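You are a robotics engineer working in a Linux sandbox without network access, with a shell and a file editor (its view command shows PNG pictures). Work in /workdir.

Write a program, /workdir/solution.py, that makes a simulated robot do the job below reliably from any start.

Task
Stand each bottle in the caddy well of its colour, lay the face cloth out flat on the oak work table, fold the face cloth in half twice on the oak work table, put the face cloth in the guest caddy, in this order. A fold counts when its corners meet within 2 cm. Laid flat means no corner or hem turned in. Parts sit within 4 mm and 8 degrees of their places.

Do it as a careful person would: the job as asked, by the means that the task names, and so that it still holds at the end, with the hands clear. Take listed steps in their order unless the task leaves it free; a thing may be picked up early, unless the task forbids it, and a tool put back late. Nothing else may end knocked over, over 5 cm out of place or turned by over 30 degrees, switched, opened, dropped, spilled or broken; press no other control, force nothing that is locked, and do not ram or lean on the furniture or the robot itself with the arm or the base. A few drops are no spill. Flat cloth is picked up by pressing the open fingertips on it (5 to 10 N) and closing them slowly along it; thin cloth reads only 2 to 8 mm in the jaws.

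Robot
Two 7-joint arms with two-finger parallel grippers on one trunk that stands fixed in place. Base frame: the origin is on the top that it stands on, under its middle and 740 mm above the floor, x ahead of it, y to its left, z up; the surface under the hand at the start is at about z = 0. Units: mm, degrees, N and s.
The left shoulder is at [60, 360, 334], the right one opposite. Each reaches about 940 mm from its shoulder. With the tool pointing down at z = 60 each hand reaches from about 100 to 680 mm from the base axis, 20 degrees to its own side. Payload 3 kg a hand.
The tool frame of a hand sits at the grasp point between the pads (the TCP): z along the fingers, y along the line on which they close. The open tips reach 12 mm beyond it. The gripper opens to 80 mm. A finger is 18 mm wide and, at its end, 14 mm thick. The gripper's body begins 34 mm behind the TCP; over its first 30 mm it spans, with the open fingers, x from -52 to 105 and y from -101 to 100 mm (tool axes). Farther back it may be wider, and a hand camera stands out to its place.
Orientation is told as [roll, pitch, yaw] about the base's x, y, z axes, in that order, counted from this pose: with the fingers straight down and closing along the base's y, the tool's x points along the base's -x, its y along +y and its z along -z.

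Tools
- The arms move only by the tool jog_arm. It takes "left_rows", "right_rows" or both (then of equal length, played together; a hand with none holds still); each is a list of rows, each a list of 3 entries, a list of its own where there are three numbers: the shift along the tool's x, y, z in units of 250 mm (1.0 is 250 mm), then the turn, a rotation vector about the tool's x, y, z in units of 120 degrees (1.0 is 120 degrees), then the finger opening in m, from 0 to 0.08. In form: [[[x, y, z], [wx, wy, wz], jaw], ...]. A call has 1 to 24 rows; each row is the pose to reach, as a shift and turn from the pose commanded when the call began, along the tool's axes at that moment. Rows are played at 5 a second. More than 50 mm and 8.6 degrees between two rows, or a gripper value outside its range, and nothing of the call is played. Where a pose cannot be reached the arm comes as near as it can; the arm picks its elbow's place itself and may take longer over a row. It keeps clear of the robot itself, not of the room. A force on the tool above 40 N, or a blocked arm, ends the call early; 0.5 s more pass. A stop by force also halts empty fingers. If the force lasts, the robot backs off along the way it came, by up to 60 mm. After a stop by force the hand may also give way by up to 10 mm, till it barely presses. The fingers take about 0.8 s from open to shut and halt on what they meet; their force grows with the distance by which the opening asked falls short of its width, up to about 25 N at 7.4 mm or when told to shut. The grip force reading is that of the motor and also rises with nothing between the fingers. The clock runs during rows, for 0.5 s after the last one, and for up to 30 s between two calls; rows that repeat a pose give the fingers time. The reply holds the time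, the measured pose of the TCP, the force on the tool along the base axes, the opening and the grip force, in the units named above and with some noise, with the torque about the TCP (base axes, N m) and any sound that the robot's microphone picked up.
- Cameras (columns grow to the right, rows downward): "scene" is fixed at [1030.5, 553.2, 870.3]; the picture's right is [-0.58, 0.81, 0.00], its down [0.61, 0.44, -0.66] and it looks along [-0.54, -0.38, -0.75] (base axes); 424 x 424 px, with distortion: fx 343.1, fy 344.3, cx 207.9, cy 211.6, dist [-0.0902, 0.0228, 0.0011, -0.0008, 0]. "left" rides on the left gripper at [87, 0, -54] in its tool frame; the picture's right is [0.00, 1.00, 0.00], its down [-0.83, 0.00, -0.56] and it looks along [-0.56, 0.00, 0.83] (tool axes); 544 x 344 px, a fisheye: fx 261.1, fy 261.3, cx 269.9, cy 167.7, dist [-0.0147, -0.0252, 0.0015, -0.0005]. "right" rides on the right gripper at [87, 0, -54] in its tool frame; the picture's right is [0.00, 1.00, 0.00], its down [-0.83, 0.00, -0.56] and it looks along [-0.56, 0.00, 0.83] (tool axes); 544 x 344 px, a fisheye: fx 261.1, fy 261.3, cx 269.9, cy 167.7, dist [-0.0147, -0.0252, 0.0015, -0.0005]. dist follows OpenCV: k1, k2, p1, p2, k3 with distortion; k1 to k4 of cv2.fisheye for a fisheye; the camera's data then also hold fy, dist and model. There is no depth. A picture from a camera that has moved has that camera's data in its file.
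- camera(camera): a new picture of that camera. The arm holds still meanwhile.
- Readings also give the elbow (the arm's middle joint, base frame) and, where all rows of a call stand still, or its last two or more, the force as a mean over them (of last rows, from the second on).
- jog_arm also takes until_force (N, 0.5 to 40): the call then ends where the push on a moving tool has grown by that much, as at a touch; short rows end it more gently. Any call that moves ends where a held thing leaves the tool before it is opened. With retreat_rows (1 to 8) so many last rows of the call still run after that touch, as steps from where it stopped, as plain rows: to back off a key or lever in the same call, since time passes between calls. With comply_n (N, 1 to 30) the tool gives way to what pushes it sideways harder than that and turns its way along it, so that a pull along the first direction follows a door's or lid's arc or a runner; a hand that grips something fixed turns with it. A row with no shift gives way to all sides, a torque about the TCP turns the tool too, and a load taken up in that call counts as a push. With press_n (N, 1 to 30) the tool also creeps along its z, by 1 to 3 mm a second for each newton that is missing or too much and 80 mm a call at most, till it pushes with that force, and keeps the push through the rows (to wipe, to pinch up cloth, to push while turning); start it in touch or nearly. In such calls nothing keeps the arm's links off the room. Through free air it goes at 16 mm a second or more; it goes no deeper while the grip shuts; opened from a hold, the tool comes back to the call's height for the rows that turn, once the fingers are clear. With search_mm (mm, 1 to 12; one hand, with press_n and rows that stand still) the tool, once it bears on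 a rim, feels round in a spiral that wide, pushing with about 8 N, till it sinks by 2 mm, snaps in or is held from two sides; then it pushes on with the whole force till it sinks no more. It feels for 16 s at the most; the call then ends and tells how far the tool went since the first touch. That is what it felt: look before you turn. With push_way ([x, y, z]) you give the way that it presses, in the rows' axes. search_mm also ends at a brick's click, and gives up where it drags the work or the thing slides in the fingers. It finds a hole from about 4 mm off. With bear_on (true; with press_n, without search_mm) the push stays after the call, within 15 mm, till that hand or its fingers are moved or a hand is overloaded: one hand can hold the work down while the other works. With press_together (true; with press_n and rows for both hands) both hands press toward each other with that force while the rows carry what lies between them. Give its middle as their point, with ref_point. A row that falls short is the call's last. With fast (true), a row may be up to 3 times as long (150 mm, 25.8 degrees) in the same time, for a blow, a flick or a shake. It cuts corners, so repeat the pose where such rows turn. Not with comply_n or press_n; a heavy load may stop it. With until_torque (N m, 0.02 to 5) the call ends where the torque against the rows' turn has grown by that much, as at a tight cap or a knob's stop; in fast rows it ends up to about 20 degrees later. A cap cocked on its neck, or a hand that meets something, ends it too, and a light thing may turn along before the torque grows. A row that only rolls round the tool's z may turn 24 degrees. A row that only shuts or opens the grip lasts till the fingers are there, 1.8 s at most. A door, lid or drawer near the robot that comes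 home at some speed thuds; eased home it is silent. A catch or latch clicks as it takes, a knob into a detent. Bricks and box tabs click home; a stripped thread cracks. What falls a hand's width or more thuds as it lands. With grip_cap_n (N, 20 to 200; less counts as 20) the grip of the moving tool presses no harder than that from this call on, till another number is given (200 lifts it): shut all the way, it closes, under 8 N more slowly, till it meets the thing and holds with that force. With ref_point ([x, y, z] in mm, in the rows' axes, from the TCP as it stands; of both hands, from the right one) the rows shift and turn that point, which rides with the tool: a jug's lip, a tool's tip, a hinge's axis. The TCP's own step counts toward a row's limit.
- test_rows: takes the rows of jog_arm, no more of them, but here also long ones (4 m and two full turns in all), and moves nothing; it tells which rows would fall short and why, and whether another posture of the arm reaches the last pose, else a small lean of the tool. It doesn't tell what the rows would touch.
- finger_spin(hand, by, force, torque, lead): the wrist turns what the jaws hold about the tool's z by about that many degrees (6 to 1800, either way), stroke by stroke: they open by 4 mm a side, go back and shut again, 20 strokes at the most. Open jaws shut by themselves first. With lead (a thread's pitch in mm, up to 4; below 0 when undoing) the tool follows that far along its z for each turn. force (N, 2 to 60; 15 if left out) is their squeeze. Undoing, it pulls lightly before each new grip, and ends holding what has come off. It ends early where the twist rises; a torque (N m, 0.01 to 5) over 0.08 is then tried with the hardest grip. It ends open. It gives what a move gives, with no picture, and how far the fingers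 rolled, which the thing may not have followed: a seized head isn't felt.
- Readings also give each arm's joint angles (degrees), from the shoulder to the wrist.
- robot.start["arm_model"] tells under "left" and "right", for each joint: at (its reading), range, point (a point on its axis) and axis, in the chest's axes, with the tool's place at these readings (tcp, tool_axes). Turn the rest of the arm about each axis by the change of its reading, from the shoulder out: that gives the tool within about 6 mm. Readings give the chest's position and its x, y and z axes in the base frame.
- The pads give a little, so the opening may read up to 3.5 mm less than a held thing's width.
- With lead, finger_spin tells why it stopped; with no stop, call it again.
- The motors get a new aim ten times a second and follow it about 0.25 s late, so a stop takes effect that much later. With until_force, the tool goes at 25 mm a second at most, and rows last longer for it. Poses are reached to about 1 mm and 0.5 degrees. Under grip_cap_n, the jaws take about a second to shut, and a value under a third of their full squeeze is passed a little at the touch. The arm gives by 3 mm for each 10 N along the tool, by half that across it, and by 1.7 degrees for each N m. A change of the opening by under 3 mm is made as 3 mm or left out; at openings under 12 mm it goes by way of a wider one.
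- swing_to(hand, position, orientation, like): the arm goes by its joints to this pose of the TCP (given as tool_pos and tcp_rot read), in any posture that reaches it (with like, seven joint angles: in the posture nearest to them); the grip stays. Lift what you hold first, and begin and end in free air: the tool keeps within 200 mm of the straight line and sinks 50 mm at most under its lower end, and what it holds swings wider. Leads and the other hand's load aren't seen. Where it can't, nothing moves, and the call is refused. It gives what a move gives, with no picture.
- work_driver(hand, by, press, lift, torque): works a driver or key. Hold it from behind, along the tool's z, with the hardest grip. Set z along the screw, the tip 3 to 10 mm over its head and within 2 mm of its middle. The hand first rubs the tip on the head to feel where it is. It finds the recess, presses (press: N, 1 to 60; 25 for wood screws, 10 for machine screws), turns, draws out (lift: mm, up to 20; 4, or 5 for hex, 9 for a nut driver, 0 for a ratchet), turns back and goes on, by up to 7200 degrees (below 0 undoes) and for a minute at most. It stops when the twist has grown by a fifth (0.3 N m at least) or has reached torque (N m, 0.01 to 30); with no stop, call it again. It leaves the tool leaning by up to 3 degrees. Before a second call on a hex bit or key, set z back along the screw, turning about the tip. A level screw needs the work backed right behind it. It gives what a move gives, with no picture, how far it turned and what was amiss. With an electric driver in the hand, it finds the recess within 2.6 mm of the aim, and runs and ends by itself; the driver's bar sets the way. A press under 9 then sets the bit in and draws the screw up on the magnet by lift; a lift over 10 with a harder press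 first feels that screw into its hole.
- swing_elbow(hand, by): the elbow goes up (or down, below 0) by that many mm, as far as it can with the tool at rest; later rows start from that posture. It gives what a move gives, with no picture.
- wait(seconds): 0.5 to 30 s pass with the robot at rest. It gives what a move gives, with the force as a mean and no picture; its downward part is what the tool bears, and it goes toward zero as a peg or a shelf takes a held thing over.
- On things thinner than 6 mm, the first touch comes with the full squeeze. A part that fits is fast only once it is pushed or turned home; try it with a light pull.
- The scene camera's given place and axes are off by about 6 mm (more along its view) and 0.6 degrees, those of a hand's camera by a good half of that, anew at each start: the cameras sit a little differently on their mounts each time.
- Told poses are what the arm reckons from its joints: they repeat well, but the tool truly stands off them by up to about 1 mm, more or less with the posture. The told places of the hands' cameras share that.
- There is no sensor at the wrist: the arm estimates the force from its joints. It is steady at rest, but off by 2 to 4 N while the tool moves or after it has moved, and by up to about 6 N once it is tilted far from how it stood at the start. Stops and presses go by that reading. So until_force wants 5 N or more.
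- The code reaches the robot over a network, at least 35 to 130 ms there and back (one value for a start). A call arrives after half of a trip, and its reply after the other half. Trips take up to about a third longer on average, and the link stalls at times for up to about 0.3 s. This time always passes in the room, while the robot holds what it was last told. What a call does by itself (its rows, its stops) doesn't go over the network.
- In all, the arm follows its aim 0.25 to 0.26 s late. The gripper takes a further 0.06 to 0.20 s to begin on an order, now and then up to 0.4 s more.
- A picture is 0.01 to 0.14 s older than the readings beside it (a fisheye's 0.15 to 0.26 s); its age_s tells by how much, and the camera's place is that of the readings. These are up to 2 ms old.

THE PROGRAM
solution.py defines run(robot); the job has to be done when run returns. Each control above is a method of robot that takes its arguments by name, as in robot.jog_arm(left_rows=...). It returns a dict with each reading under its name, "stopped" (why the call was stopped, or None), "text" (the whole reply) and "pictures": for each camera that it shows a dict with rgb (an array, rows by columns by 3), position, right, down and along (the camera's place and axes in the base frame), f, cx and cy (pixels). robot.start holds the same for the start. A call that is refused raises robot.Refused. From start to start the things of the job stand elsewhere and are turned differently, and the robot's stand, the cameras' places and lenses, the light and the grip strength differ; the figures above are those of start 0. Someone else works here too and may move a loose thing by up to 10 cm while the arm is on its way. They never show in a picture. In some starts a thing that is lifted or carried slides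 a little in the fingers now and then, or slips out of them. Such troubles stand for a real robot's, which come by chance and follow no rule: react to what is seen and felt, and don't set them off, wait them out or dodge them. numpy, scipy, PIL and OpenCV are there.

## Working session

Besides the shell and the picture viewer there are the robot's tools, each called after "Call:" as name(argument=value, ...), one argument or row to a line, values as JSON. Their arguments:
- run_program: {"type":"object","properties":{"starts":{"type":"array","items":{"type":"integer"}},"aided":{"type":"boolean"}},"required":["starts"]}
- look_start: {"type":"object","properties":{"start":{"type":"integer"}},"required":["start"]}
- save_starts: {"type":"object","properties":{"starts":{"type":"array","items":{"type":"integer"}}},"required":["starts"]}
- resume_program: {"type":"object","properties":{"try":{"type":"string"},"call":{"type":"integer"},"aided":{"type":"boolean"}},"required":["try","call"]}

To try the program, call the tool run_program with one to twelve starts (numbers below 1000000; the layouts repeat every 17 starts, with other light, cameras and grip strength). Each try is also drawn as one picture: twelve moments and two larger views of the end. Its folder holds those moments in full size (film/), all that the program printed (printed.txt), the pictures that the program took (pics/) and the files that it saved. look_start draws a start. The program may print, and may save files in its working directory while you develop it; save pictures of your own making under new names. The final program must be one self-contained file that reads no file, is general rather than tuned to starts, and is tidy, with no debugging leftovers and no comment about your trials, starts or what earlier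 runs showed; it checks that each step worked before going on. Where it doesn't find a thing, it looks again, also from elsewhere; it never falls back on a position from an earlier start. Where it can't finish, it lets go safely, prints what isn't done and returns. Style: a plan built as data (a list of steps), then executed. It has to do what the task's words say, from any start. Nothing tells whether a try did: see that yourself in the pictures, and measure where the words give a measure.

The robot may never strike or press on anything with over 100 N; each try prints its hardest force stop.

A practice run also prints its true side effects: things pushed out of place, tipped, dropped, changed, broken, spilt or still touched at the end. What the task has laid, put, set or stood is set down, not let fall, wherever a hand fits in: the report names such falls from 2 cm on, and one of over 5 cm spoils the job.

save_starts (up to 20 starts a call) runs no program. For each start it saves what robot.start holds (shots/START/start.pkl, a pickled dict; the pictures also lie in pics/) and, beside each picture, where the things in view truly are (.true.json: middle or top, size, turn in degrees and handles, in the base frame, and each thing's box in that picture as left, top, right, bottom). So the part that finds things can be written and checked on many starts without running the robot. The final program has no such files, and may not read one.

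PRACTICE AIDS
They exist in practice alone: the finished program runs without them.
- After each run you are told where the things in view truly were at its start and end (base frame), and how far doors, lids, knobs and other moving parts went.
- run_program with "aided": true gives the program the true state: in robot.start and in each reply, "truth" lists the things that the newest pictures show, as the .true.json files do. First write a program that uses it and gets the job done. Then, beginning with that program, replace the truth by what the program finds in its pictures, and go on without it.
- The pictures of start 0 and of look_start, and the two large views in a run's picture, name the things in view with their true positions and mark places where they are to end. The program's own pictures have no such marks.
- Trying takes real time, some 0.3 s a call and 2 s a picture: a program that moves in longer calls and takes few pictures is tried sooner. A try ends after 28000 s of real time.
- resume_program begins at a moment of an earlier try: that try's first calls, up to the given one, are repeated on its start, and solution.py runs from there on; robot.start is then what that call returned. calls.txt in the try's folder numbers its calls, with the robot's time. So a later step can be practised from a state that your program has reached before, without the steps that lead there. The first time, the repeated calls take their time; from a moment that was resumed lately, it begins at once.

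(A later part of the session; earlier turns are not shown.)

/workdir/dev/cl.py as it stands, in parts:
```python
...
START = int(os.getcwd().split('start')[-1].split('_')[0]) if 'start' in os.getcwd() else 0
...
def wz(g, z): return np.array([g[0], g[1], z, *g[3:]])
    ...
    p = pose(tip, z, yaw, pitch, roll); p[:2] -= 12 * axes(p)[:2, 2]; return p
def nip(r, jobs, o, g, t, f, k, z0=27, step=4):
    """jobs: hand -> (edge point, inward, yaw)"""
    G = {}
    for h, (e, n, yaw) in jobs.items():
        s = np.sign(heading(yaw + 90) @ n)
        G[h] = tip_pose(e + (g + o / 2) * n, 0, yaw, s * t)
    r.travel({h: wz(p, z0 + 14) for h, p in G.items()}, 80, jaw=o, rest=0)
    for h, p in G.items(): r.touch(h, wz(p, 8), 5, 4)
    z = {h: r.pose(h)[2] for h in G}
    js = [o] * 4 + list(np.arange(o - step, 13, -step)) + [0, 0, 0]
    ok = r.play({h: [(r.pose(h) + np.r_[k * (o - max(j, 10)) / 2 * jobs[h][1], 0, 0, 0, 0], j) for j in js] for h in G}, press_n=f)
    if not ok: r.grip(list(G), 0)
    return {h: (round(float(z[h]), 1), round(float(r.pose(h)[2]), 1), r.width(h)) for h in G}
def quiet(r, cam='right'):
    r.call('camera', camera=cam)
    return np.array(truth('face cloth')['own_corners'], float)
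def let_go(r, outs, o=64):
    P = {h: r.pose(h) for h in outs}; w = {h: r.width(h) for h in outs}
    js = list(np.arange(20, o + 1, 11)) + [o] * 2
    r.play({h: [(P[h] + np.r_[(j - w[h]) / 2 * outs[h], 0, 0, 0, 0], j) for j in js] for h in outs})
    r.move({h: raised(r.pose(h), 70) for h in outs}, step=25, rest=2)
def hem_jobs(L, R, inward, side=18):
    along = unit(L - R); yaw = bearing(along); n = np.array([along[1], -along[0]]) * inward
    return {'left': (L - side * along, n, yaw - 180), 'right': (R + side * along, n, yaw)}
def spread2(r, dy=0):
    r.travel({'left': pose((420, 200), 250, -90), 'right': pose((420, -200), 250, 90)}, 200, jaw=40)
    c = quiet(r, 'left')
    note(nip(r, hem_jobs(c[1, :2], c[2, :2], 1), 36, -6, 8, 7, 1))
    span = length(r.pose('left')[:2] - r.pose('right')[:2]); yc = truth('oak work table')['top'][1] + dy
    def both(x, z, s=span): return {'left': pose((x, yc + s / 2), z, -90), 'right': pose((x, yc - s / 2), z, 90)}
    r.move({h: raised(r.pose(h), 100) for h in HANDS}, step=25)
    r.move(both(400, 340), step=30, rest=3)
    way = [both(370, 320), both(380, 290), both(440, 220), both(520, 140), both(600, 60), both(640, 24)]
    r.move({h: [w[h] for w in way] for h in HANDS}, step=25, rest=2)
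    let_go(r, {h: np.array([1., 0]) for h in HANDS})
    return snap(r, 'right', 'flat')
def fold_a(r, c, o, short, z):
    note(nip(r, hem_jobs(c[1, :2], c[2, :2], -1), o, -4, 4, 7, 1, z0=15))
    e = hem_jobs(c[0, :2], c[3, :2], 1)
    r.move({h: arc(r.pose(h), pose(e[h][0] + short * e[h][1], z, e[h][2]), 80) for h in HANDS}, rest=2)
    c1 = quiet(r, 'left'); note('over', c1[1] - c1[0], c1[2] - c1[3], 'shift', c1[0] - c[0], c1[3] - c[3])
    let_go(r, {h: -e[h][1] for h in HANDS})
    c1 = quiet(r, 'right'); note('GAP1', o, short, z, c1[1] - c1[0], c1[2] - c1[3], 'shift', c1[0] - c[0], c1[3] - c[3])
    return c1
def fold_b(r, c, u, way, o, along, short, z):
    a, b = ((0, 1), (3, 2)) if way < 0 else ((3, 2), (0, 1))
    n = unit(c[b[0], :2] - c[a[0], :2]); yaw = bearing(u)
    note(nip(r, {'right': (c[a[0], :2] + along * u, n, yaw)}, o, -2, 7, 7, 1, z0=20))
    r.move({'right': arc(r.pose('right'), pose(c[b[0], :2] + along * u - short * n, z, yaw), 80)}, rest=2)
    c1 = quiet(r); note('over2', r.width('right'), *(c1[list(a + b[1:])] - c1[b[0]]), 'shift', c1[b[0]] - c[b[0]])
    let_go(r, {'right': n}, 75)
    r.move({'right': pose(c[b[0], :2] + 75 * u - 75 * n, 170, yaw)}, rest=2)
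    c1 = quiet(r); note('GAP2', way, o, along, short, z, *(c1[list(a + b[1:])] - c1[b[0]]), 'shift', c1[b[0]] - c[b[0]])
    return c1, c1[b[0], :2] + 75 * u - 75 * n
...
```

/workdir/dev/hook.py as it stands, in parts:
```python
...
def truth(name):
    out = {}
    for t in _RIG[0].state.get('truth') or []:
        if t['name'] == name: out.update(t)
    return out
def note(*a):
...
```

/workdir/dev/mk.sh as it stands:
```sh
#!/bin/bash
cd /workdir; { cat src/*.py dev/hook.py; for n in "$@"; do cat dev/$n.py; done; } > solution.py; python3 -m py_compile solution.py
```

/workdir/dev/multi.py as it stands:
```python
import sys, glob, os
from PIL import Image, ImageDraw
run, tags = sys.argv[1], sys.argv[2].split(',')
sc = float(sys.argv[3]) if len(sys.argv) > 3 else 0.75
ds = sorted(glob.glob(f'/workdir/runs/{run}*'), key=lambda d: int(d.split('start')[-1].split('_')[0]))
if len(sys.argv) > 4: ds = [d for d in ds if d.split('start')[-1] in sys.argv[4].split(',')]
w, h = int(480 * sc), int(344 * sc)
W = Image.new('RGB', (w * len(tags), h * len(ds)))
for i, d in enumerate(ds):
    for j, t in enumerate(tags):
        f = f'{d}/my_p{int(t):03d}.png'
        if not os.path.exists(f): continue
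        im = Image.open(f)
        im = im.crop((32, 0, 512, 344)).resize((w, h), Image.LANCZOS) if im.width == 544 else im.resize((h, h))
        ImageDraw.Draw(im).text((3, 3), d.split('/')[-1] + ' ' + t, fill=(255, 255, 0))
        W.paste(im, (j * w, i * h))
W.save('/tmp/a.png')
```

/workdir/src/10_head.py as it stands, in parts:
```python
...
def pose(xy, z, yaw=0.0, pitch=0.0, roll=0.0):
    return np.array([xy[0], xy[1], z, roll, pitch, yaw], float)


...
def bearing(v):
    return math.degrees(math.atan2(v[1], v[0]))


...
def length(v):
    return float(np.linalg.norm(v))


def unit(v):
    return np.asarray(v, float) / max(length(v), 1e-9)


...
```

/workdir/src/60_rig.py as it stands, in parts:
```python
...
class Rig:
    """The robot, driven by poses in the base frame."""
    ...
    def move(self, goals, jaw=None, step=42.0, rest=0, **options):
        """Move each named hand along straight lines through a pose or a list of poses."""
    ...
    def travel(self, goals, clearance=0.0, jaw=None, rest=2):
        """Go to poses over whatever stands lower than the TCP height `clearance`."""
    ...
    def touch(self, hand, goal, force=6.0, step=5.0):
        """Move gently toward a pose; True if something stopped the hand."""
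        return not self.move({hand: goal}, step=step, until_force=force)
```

Call:
run_program(
  starts=[0,17,34,51,68,85],
  aided=true,
)

```text
start 0: the program ran to its end; ended at 88 s after 46 calls; force stops 0; side effects: none; picture: runs/013_start0/film.png
truly, at the start (base frame, mm): after sun bottle middle [363.0, 375.0, 44.0], turned -102.0 degrees; bath foam bottle middle [443.0, 255.0, 44.0], turned -93.0 degrees; hand wash bottle middle [504.0, 411.0, 39.0], turned 60.0 degrees; bath salts bottle middle [363.0, 255.0, 37.0], turned -75.0 degrees; shampoo bottle middle [403.0, 315.0, 44.0], turned -66.0 degrees; face cloth middle [416.0, -17.0, 12.0], its own corners [[471.0, 97.0, 3.0], [387.0, 151.0, 3.0], [327.0, -131.0, 10.0], [445.0, -185.0, 3.0]], 43% lying open; oak work table top [353.0, 0.0, 0.0], turned -90.0 degrees; guest caddy top [340.0, -325.0, 5.0], turned -90.0 degrees; toiletries tray middle [403.0, 315.0, 6.0], turned -90.0 degrees; yellow t-shirt middle [641.0, -371.0, 32.0], its own corners (two of the hem, then the upper outer ends) [[562.0, -376.0, 1.0], [634.0, -367.0, 1.0], [690.0, -469.0, 1.0], [586.0, -294.0, 1.0]], the middle of its top edge [725.0, -393.0, 5.0], 20% lying open
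truly, at the end (base frame, mm): after sun bottle middle [363.0, 375.0, 44.0], turned -102.0 degrees; bath foam bottle middle [443.0, 255.0, 44.0], turned -93.0 degrees; hand wash bottle middle [504.0, 411.0, 39.0], turned 60.0 degrees; bath salts bottle middle [363.0, 255.0, 37.0], turned -75.0 degrees; shampoo bottle middle [403.0, 315.0, 44.0], turned -66.0 degrees; face cloth middle [364.0, -311.0, 26.0], its own corners [[242.0, -377.0, 9.0], [327.0, -330.0, 10.0], [442.0, -231.0, 24.0], [280.0, -368.0, 8.0]], 29% lying open; oak work table top [353.0, 0.0, 0.0], turned -90.0 degrees; guest caddy top [340.0, -320.0, 5.0], turned -91.0 degrees; guest caddy middle [377.0, -320.0, 14.0], turned -91.0 degrees; yellow t-shirt middle [641.0, -371.0, 32.0], its own corners (two of the hem, then the upper outer ends) [[562.0, -376.0, 1.0], [634.0, -367.0, 1.0], [690.0, -469.0, 1.0], [586.0, -294.0, 1.0]], the middle of its top edge [725.0, -393.0, 5.0], 20% lying open; clock dial tray middle [553.0, -390.0, -180.0], turned -90.0 degrees; clock case tray middle [553.0, -90.0, -180.0], turned -90.0 degrees

start 17: the program ran to its end; ended at 96 s after 46 calls; force stops 0; side effects: none; picture: runs/013_start17/film.png
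truly, at the start (base frame, mm): after sun bottle middle [363.0, 375.0, 44.0], turned -102.0 degrees; bath foam bottle middle [443.0, 255.0, 44.0], turned -93.0 degrees; hand wash bottle middle [504.0, 411.0, 39.0], turned 60.0 degrees; bath salts bottle middle [363.0, 255.0, 37.0], turned -75.0 degrees; shampoo bottle middle [403.0, 315.0, 44.0], turned -66.0 degrees; face cloth middle [416.0, -17.0, 12.0], its own corners [[471.0, 97.0, 3.0], [387.0, 151.0, 3.0], [327.0, -131.0, 10.0], [445.0, -185.0, 3.0]], 43% lying open; oak work table top [353.0, 0.0, 0.0], turned -90.0 degrees; guest caddy top [340.0, -325.0, 5.0], turned -90.0 degrees; toiletries tray middle [403.0, 315.0, 6.0], turned -90.0 degrees; yellow t-shirt middle [641.0, -371.0, 32.0], its own corners (two of the hem, then the upper outer ends) [[562.0, -376.0, 1.0], [634.0, -367.0, 1.0], [690.0, -469.0, 1.0], [586.0, -294.0, 1.0]], the middle of its top edge [725.0, -393.0, 5.0], 20% lying open
truly, at the end (base frame, mm): after sun bottle middle [363.0, 375.0, 44.0], turned -102.0 degrees; bath foam bottle middle [443.0, 255.0, 44.0], turned -93.0 degrees; hand wash bottle middle [504.0, 411.0, 39.0], turned 60.0 degrees; bath salts bottle middle [363.0, 255.0, 37.0], turned -75.0 degrees; shampoo bottle middle [403.0, 315.0, 44.0], turned -66.0 degrees; face cloth middle [337.0, -306.0, 21.0], its own corners [[257.0, -362.0, 24.0], [279.0, -384.0, 11.0], [261.0, -368.0, 12.0], [274.0, -347.0, 8.0]], 26% lying open; oak work table top [353.0, 0.0, 0.0], turned -90.0 degrees; guest caddy top [340.0, -325.0, 5.0], turned -90.0 degrees; guest caddy middle [378.0, -325.0, 14.0], turned -90.0 degrees; yellow t-shirt middle [641.0, -371.0, 32.0], its own corners (two of the hem, then the upper outer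 ends) [[562.0, -376.0, 1.0], [634.0, -367.0, 1.0], [690.0, -469.0, 1.0], [586.0, -294.0, 1.0]], the middle of its top edge [725.0, -393.0, 5.0], 20% lying open; clock dial tray middle [553.0, -390.0, -180.0], turned -90.0 degrees; clock case tray middle [553.0, -90.0, -180.0], turned -90.0 degrees

start 34: the program ran to its end; ended at 94 s after 46 calls; force stops 0; side effects: none; picture: runs/013_start34/film.png
truly, at the start (base frame, mm): after sun bottle middle [363.0, 375.0, 44.0], turned -102.0 degrees; bath foam bottle middle [443.0, 255.0, 44.0], turned -93.0 degrees; hand wash bottle middle [504.0, 411.0, 39.0], turned 60.0 degrees; bath salts bottle middle [363.0, 255.0, 37.0], turned -75.0 degrees; shampoo bottle middle [403.0, 315.0, 44.0], turned -66.0 degrees; face cloth middle [416.0, -17.0, 12.0], its own corners [[471.0, 97.0, 3.0], [387.0, 151.0, 3.0], [327.0, -131.0, 10.0], [445.0, -185.0, 3.0]], 43% lying open; oak work table top [353.0, 0.0, 0.0], turned -90.0 degrees; guest caddy top [340.0, -325.0, 5.0], turned -90.0 degrees; toiletries tray middle [403.0, 315.0, 6.0], turned -90.0 degrees
truly, at the end (base frame, mm): after sun bottle middle [363.0, 375.0, 44.0], turned -102.0 degrees; bath foam bottle middle [443.0, 255.0, 44.0], turned -93.0 degrees; hand wash bottle middle [504.0, 411.0, 39.0], turned 60.0 degrees; bath salts bottle middle [363.0, 255.0, 37.0], turned -75.0 degrees; shampoo bottle middle [403.0, 315.0, 44.0], turned -66.0 degrees; face cloth middle [337.0, -321.0, 25.0], its own corners [[358.0, -279.0, 8.0], [268.0, -283.0, 8.0], [282.0, -269.0, 8.0], [271.0, -240.0, 11.0]], 26% lying open; oak work table top [353.0, 0.0, 0.0], turned -90.0 degrees; guest caddy top [340.0, -325.0, 5.0], turned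 -90.0 degrees; guest caddy middle [378.0, -325.0, 14.0], turned -90.0 degrees; yellow t-shirt middle [641.0, -371.0, 32.0], its own corners (two of the hem, then the upper outer ends) [[562.0, -376.0, 1.0], [634.0, -367.0, 1.0], [690.0, -469.0, 1.0], [586.0, -294.0, 1.0]], the middle of its top edge [725.0, -393.0, 5.0], 20% lying open

start 51: the program ran to its end; ended at 94 s after 46 calls; force stops 0; side effects: none; picture: runs/013_start51/film.png
truly, at the start (base frame, mm): after sun bottle middle [363.0, 375.0, 44.0], turned -102.0 degrees; bath foam bottle middle [443.0, 255.0, 44.0], turned -93.0 degrees; hand wash bottle middle [504.0, 411.0, 39.0], turned 60.0 degrees; bath salts bottle middle [363.0, 255.0, 37.0], turned -75.0 degrees; shampoo bottle middle [403.0, 315.0, 44.0], turned -66.0 degrees; face cloth middle [416.0, -17.0, 12.0], its own corners [[471.0, 97.0, 3.0], [387.0, 151.0, 3.0], [327.0, -131.0, 10.0], [445.0, -185.0, 3.0]], 43% lying open; oak work table top [353.0, 0.0, 0.0], turned -90.0 degrees; guest caddy top [340.0, -325.0, 5.0], turned -90.0 degrees; toiletries tray middle [403.0, 315.0, 6.0], turned -90.0 degrees; yellow t-shirt middle [641.0, -371.0, 32.0], its own corners (two of the hem, then the upper outer ends) [[562.0, -376.0, 1.0], [634.0, -367.0, 1.0], [690.0, -469.0, 1.0], [586.0, -294.0, 1.0]], the middle of its top edge [725.0, -393.0, 5.0], 20% lying open; guest caddy middle [378.0, -325.0, 14.0], turned -90.0 degrees
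truly, at the end (base frame, mm): after sun bottle middle [363.0, 375.0, 44.0], turned -102.0 degrees; bath foam bottle middle [443.0, 255.0, 44.0], turned -93.0 degrees; hand wash bottle middle [504.0, 411.0, 39.0], turned 60.0 degrees; bath salts bottle middle [363.0, 255.0, 37.0], turned -75.0 degrees; shampoo bottle middle [403.0, 315.0, 44.0], turned -66.0 degrees; face cloth middle [329.0, -309.0, 22.0], its own corners [[299.0, -225.0, 8.0], [269.0, -229.0, 8.0], [258.0, -252.0, 36.0], [255.0, -380.0, 8.0]], 27% lying open; oak work table top [353.0, 0.0, 0.0], turned -90.0 degrees; guest caddy top [340.0, -323.0, 5.0], turned -90.0 degrees; guest caddy middle [378.0, -323.0, 14.0], turned -90.0 degrees; yellow t-shirt middle [641.0, -371.0, 32.0], its own corners (two of the hem, then the upper outer ends) [[562.0, -376.0, 1.0], [634.0, -367.0, 1.0], [690.0, -469.0, 1.0], [586.0, -294.0, 1.0]], the middle of its top edge [725.0, -393.0, 5.0], 20% lying open

start 68: the program ran to its end; ended at 97 s after 46 calls; force stops 0; side effects: none; picture: runs/013_start68/film.png
truly, at the start (base frame, mm): after sun bottle middle [363.0, 375.0, 44.0], turned -102.0 degrees; bath foam bottle middle [443.0, 255.0, 44.0], turned -93.0 degrees; hand wash bottle middle [504.0, 411.0, 39.0], turned 60.0 degrees; bath salts bottle middle [363.0, 255.0, 37.0], turned -75.0 degrees; shampoo bottle middle [403.0, 315.0, 44.0], turned -66.0 degrees; face cloth middle [416.0, -17.0, 12.0], its own corners [[471.0, 97.0, 3.0], [387.0, 151.0, 3.0], [327.0, -131.0, 10.0], [445.0, -185.0, 3.0]], 43% lying open; oak work table top [353.0, 0.0, 0.0], turned -90.0 degrees; guest caddy top [340.0, -325.0, 5.0], turned -90.0 degrees; toiletries tray middle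 [403.0, 315.0, 6.0], turned -90.0 degrees
truly, at the end (base frame, mm): after sun bottle middle [363.0, 375.0, 44.0], turned -102.0 degrees; bath foam bottle middle [443.0, 255.0, 44.0], turned -93.0 degrees; hand wash bottle middle [504.0, 411.0, 39.0], turned 60.0 degrees; bath salts bottle middle [363.0, 255.0, 37.0], turned -75.0 degrees; shampoo bottle middle [403.0, 315.0, 44.0], turned -66.0 degrees; face cloth middle [339.0, -311.0, 25.0], its own corners [[405.0, -371.0, 15.0], [403.0, -335.0, 16.0], [394.0, -350.0, 11.0], [380.0, -332.0, 8.0]], 23% lying open; oak work table top [353.0, 0.0, 0.0], turned -90.0 degrees; guest caddy top [340.0, -322.0, 5.0], turned -90.0 degrees; guest caddy middle [378.0, -322.0, 14.0], turned -90.0 degrees; yellow t-shirt middle [641.0, -371.0, 32.0], its own corners (two of the hem, then the upper outer ends) [[562.0, -376.0, 1.0], [634.0, -367.0, 1.0], [690.0, -469.0, 1.0], [586.0, -294.0, 1.0]], the middle of its top edge [725.0, -393.0, 5.0], 20% lying open

start 85: the program ran to its end; ended at 94 s after 46 calls; force stops 0; side effects: none; picture: runs/013_start85/film.png
truly, at the start (base frame, mm): after sun bottle middle [363.0, 375.0, 44.0], turned -102.0 degrees; bath foam bottle middle [443.0, 255.0, 44.0], turned -93.0 degrees; hand wash bottle middle [504.0, 411.0, 39.0], turned 60.0 degrees; bath salts bottle middle [363.0, 255.0, 37.0], turned -75.0 degrees; shampoo bottle middle [403.0, 315.0, 44.0], turned -66.0 degrees; face cloth middle [416.0, -17.0, 12.0], its own corners [[471.0, 97.0, 3.0], [387.0, 151.0, 3.0], [327.0, -130.0, 10.0], [445.0, -185.0, 3.0]], 43% lying open; oak work table top [353.0, 0.0, 0.0], turned -90.0 degrees; guest caddy top [341.0, -325.0, 5.0],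 turned -90.0 degrees; toiletries tray middle [403.0, 315.0, 6.0], turned -90.0 degrees; guest caddy middle [378.0, -325.0, 14.0], turned -90.0 degrees; yellow t-shirt middle [641.0, -371.0, 32.0], its own corners (two of the hem, then the upper outer ends) [[562.0, -375.0, 1.0], [634.0, -367.0, 1.0], [690.0, -469.0, 1.0], [586.0, -294.0, 1.0]], the middle of its top edge [725.0, -393.0, 5.0], 20% lying open
truly, at the end (base frame, mm): after sun bottle middle [363.0, 375.0, 44.0], turned -102.0 degrees; bath foam bottle middle [443.0, 255.0, 44.0], turned -93.0 degrees; hand wash bottle middle [504.0, 411.0, 39.0], turned 60.0 degrees; bath salts bottle middle [363.0, 255.0, 37.0], turned -75.0 degrees; shampoo bottle middle [403.0, 315.0, 44.0], turned -66.0 degrees; face cloth middle [344.0, -316.0, 23.0], its own corners [[290.0, -269.0, 8.0], [274.0, -309.0, 8.0], [294.0, -311.0, 8.0], [289.0, -318.0, 9.0]], 26% lying open; oak work table top [353.0, 0.0, 0.0], turned -90.0 degrees; guest caddy top [340.0, -322.0, 5.0], turned -90.0 degrees; guest caddy middle [377.0, -322.0, 14.0], turned -90.0 degrees; yellow t-shirt middle [641.0, -371.0, 32.0], its own corners (two of the hem, then the upper outer ends) [[562.0, -375.0, 1.0], [634.0, -367.0, 1.0], [690.0, -469.0, 1.0], [586.0, -294.0, 1.0]], the middle of its top edge [725.0, -393.0, 5.0], 20% lying open
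```

```bash
cd /workdir; for s in 0 17 34 51 68 85; do echo $s; cut -d' ' -f5- runs/013_start$s/log.txt | grep -v -E "^( cloth|nipped)" | cut -c1-170; done; python3 dev/multi.py 013 4,6,7,8,10,11 0.6
```

```text
0
{'left': (20.4, 20.1, 8.9), 'right': (16.7, 15.3, 7.2)} 
flat cloth TRUE [[482, 205, 3], [664, 149, 13], [639, -139, 40], [377, -73, 3]] top 40.0 open 0.83
{'left': (22.1, 19.6, 4.9), 'right': (16.0, 15.5, 3.4)} 
! jog_arm ['stopped in row 4 (left hand): the held thing left the tool; the commanded pose is now the measured one'] 
over [174. -61.   8.] [206. -55.  91.] shift [0. 0. 0.] [ 2. -1.  0.] 
GAP1 30 16 24 [175. -61.   8.] [195. -61.   9.] shift [0. 0. 0.] [ 2. -1.  0.] 
{'right': (17.0, 14.9, 4.4)} 
over2 4.4 [26. 52. 27.] [138. 123.  11.] [197. -60.   8.] shift [-1. -1.  0.] 
GAP2 -1 48 55 30 36 [  3. -12.   8.] [138. 121.  10.] [197. -61.   8.] shift [-1.  0.  0.] 
{'left': (19.5, 19.1, 7.2)} 
hang cloth TRUE [[392, -15, 60], [477, 44, 137], [612, -80, 3], [419, -9, 39]] top 193.0 open 0.22
laid cloth TRUE [[249, -386, 12], [328, -334, 10], [442, -235, 24], [282, -374, 8]] top 65.0 open 0.27
stowed cloth TRUE [[242, -377, 9], [327, -330, 10], [442, -231, 24], [280, -368, 8]] top 69.0 open 0.29
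GAP3 [85. 47.  1.] [200. 146.  15.] [38.  9. -1.] mid [24. 14.] 
17
{'left': (20.5, 20.8, 6.9), 'right': (16.7, 15.3, 6.9)} 
flat cloth TRUE [[478, 203, 3], [722, 135, 8], [663, -147, 3], [371, -76, 3]] top 28.0 open 0.94
{'left': (15.3, 15.4, 8.7), 'right': (15.2, 15.6, 4.1)} 
over [ 24. -12.  27.] [21. -9.  8.] shift [-5.  0.  0.] [-1.  0.  0.] 
GAP1 36 22 24 [-1. -3. 11.] [-6. -2. 14.] shift [-9.  1.  0.] [-1.  2.  0.] 
{'right': (17.4, 18.2, 6.2)} 
over2 5.3 [30. 28. 52.] [28. 24. 62.] [-5.  0. 14.] shift [ 0. -2.  0.] 
GAP2 -1 48 70 30 36 [ 2. 14. 20.] [ -2. -12.  12.] [-8.  1.  7.] shift [-2.  1.  0.] 
{'left': (22.6, 23.8, 13.3)} 
hang cloth TRUE [[375, -19, 107], [387, -14, 71], [384, 1, 76], [393, 17, 70]] top 206.0 open 0.11
laid cloth TRUE [[258, -365, 22], [278, -383, 11], [261, -368, 11], [274, -347, 8]] top 57.0 open 0.23
stowed cloth TRUE [[257, -362, 24], [279, -384, 11], [261, -368, 12], [274, -347, 8]] top 47.0 open 0.26
GAP3 [ 22. -22. -13.] [  4.  -6. -12.] [ 17.  15. -16.] mid [-3. 19.] 
34
{'left': (19.9, 19.9, 8.0), 'right': (16.7, 15.5, 5.9)} 
flat cloth TRUE [[482, 212, 3], [758, 128, 7], [666, -147, 3], [381, -65, 3]] top 10.0 open 0.98
{'left': (14.4, 14.8, 8.0), 'right': (15.0, 14.9, 6.1)} 
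over [ 26. -18.  23.] [ 29. -11.   8.] shift [1. 5. 0.] [-1.  1.  0.] 
GAP1 44 30 24 [-12.  -3.  11.] [ 2. -2. 15.] shift [-2.  4.  0.] [0. 2. 0.] 
{'right': (21.0, 19.3, 9.7)} 
over2 9.2 [-12. -52.  25.] [-12. -44.  38.] [-14.   0.   9.] shift [-1.  1.  0.] 
GAP2 1 48 55 30 36 [ 4. 14. 14.] [11. 25.  0.] [-15.  -2.   9.] shift [1. 3. 0.] 
{'left': (27.1, 23.4, 14.5)} 
hang cloth TRUE [[567, 209, 27], [477, 198, 162], [492, 199, 151], [488, 195, 178]] top 193.0 open 0.16
laid cloth TRUE [[358, -279, 7], [268, -283, 8], [284, -269, 8], [282, -234, 19]] top 49.0 open 0.23
stowed cloth TRUE [[358, -279, 8], [268, -283, 8], [282, -269, 8], [271, -240, 11]] top 49.0 open 0.26
GAP3 [-90.  -4.   0.] [-76.  10.   0.] [-87.  39.   3.] mid [-3.  4.] 
51
{'left': (20.8, 20.2, 7.6), 'right': (16.5, 14.7, 6.8)} 
flat cloth TRUE [[468, 195, 3], [679, 145, 9], [663, -144, 3], [372, -88, 3]] top 32.0 open 0.89
{'left': (15.7, 15.3, 6.5), 'right': (15.0, 15.3, 5.1)} 
over [14. -5. 27.] [16.  0. 20.] shift [-2. -1.  0.] [-1. -1.  0.] 
GAP1 30 16 30 [-8. -6. 15.] [-10.   6.   8.] shift [-2.  1.  0.] [-1.  0.  0.] 
{'right': (21.4, 19.2, 6.8)} 
over2 4.1 [ -62. -160.    4.] [-22. -56.  17.] [-9. -4.  9.] shift [0. 1. 0.] 
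GAP2 1 48 70 30 42 [ -68. -148.    0.] [-14. -45.  18.] [-9. -4.  7.] shift [0. 2. 0.] 
{'left': (24.7, 26.4, 12.4)} 
hang cloth TRUE [[491, 165, 185], [470, 174, 197], [446, 110, 172], [421, 130, 72]] top 214.0 open 0.11
laid cloth TRUE [[303, -236, 19], [284, -232, 16], [269, -296, 37], [257, -379, 8]] top 67.0 open 0.25
stowed cloth TRUE [[299, -225, 8], [269, -229, 8], [258, -252, 36], [255, -380, 8]] top 57.0 open 0.27
GAP3 [-30.  -4.   0.] [-41. -27.  28.] [ -44. -155.    0.] mid [-11.  16.] 
68
{'left': (19.3, 20.3, 7.2), 'right': (16.4, 14.7, 8.0)} 
flat cloth TRUE [[472, 205, 3], [697, 140, 8], [658, -147, 3], [368, -74, 3]] top 32.0 open 0.92
{'left': (15.1, 15.9, 7.7), 'right': (15.1, 15.1, 6.7)} 
over [24. -9. 31.] [21. -6. 14.] shift [-5. -1.  0.] [ 0. -2.  0.] 
GAP1 36 22 30 [-3.  0.  7.] [-6.  4. 15.] shift [-5.  1.  0.] [ 0. -1.  0.] 
{'right': (17.1, 16.9, 11.7)} 
over2 11.3 [15. 37. 43.] [10. 24. 52.] [-9.  4. 10.] shift [1. 3. 0.] 
GAP2 -1 48 55 30 42 [ 1. -3. 29.] [ -2. -20.  13.] [-8.  4. 12.] shift [1. 3. 0.] 
{'left': (22.4, 24.1, 9.5)} 
hang cloth TRUE [[432, -90, 73], [453, -113, 64], [461, -96, 46], [482, -73, 22]] top 208.0 open 0.11
laid cloth TRUE [[403, -374, 25], [403, -337, 20], [395, -353, 16], [381, -335, 8]] top 60.0 open 0.21
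stowed cloth TRUE [[405, -371, 15], [403, -335, 16], [394, -350, 11], [380, -332, 8]] top 50.0 open 0.23
GAP3 [-2. 36.  1.] [-11.  21.  -4.] [-25.  39.  -7.] mid [-1. 14.] 
85
{'left': (19.6, 19.9, 7.5), 'right': (16.7, 14.7, 7.8)} 
flat cloth TRUE [[469, 202, 3], [687, 144, 9], [663, -144, 3], [371, -81, 3]] top 30.0 open 0.89
{'left': (15.6, 15.5, 2.9), 'right': (14.8, 15.1, 8.4)} 
over [ 28. -12.  33.] [ 26. -10.  14.] shift [-2.  0.  0.] [ 2. -2.  0.] 
GAP1 44 30 30 [0. 4. 7.] [-4.  4. 16.] shift [-3.  0.  0.] [ 2. -1.  0.] 
{'right': (16.8, 17.4, 8.4)} 
over2 7.5 [29. 59. 23.] [23. 53. 37.] [-7.  5. 10.] shift [1. 3. 0.] 
GAP2 -1 48 70 30 42 [-5. -5. 23.] [ -8. -24.   2.] [-7.  5.  8.] shift [1. 3. 0.] 
{'left': (29.1, 27.6, 12.2)} 
hang cloth TRUE [[403, -69, 178], [395, -89, 140], [409, -66, 149], [403, -62, 140]] top 196.0 open 0.14
laid cloth TRUE [[291, -273, 8], [274, -313, 8], [295, -315, 8], [290, -321, 11]] top 45.0 open 0.24
stowed cloth TRUE [[290, -269, 8], [274, -309, 8], [294, -311, 8], [289, -318, 9]] top 42.0 open 0.26
GAP3 [-16. -40.   0.] [  4. -42.   0.] [ -1. -49.   1.] mid [3. 9.] 
```

View /tmp/a.png

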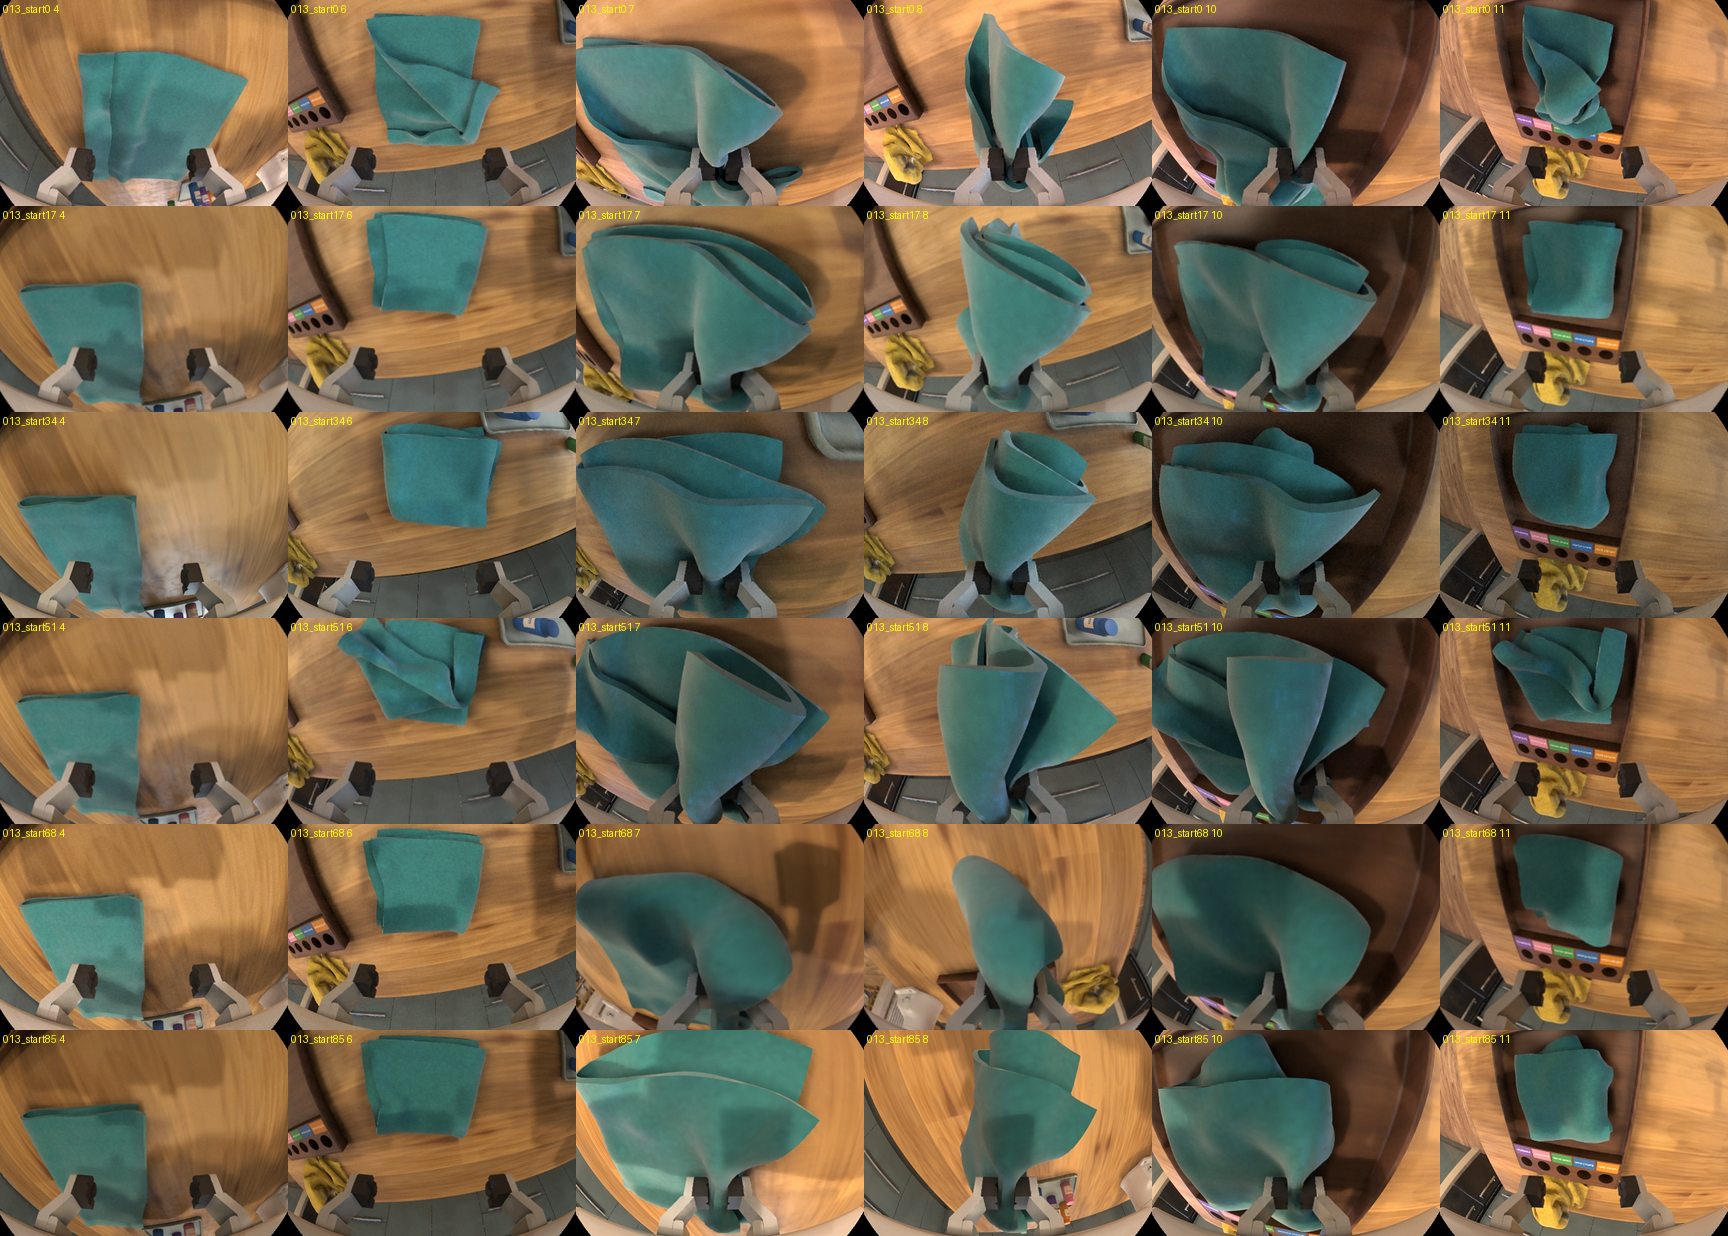

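```bash
cd /workdir; python3 - <<'E'
s=open('dev/cl.py').read()
s=s.replace("hem_jobs(c[1, :2], c[2, :2], 1), 36, -6, 8, 7, 1)","hem_jobs(c[1, :2], c[2, :2], 1), 36, -8, 0, 7, 0.5)")
s=s.replace("def fold_a(r, c, o, short, z):","def fold_a(r, c, o, short, z, off=np.zeros(2)):").replace("pose(e[h][0] + short * e[h][1], z,","pose(e[h][0] + off + short * e[h][1], z,")
s=s.replace("def fold_b(r, c, u, way, o, along, short, z):","def fold_b(r, c, u, way, o, along, short, z, g=-2, t=7, k=1):").replace("o, -2, 7, 7, 1, z0=20","o, g, t, 7, k, z0=20")
s=s.replace("def nip(r, jobs, o, g, t, f, k, z0=27, step=4):","def nip(r, jobs, o, g, t, f, k, z0=27, step=4, pitch=0):").replace("0, yaw, s * t)","0, yaw, s * t, pitch)")
s+='''
def gaps(c, b=0): return [(c[i] - c[b])[:2] for i in range(4) if i != b]
def spreadof(c): return round(max(length(a[:2] - b[:2]) for a in c for b in c))
def slide(r, h, a, b, force=4, pitch=0):
    r.travel({h: wz(a, 50)}, 80, jaw=80, rest=0)
    r.touch(h, wz(a, 12), 5, 4); z = r.pose(h)[2]
    r.move({h: wz(b, z)}, step=15, press_n=force, rest=1)
    r.move({h: wz(b, 90)}, rest=2)
def stow2(r, mid, yaw, o, g, t, k, high, pitch=20):
    bay = np.array(truth('guest caddy')['top'][:2])
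    st = np.array([bay[0], bay[1] + 240])
    slide(r, 'right', pose(mid, 0, yaw), pose(st, 0, 0))
    c = quiet(r); note('SLID', *gaps(c), spreadof(c), c[0, :2] - st)
    n = np.array([0, 1.])
    note(nip(r, {'right': (np.array([c[0, 0] + 75, c[0, 1] - 146]), n, 0)}, o, g, t, 8, k, z0=36, pitch=pitch))
    c = quiet(r); note('NIP', *gaps(c))
    p = r.pose('right'); end = bay[1] - 73 + g + o - (o - 12) * (1 - k) / 2 - 8
    def at(y, z): return np.array([p[0], y, z, *p[3:]])
    r.move({'right': [at(p[1] - 10, high), at(bay[1] + 40, high)]}, step=15, rest=2); c = quiet(r); note('WALL', *gaps(c)); quiet(r, 'scene')
    r.move({'right': [at(end + 20, high * 0.5 + 20), at(end, p[2] + 8)]}, step=15, rest=2); c = quiet(r); note('IN', *gaps(c))
    let_go(r, {'right': -n}, 53)
    r.move({'right': pose(bay + [30, 0], 170, 0, 20)}, rest=2)
    c = quiet(r); note('GAP3', *gaps(c), spreadof(c), 'mid', np.array(truth('face cloth')['centre'][:2]) - bay)
'''
open('dev/cl.py','w').write(s)
E
cat > dev/c5.py <<'E'
def run(robot):
    r = Rig(robot); i = START // 17 % 6
    flat = spread2(r, -20)
    u = unit(flat[1, :2] - flat[0, :2] + flat[2, :2] - flat[3, :2]); v = np.array([-u[1], u[0]])
    c = fold_a(r, flat, 36, 26, 28, 7 * v)
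    r.travel({'left': pose((600, 420), 200, -90)}, 120)
    c, mid = fold_b(r, c, u, 1, 42, [45, 60, 75][i % 3], 26, 38, -4, 9, [1, 0.4][i // 3])
    stow2(r, mid, bearing(u), *[(36, -6, 8, 1, 60), (46, -6, 10, 1, 60), (60, -6, 12, 1, 60), (36, -6, 0, 0, 60), (50, -6, 8, 0, 60), (46, -6, 10, 1, 100)][i])
E
dev/mk.sh cl c5
```

```text
(no output)
```

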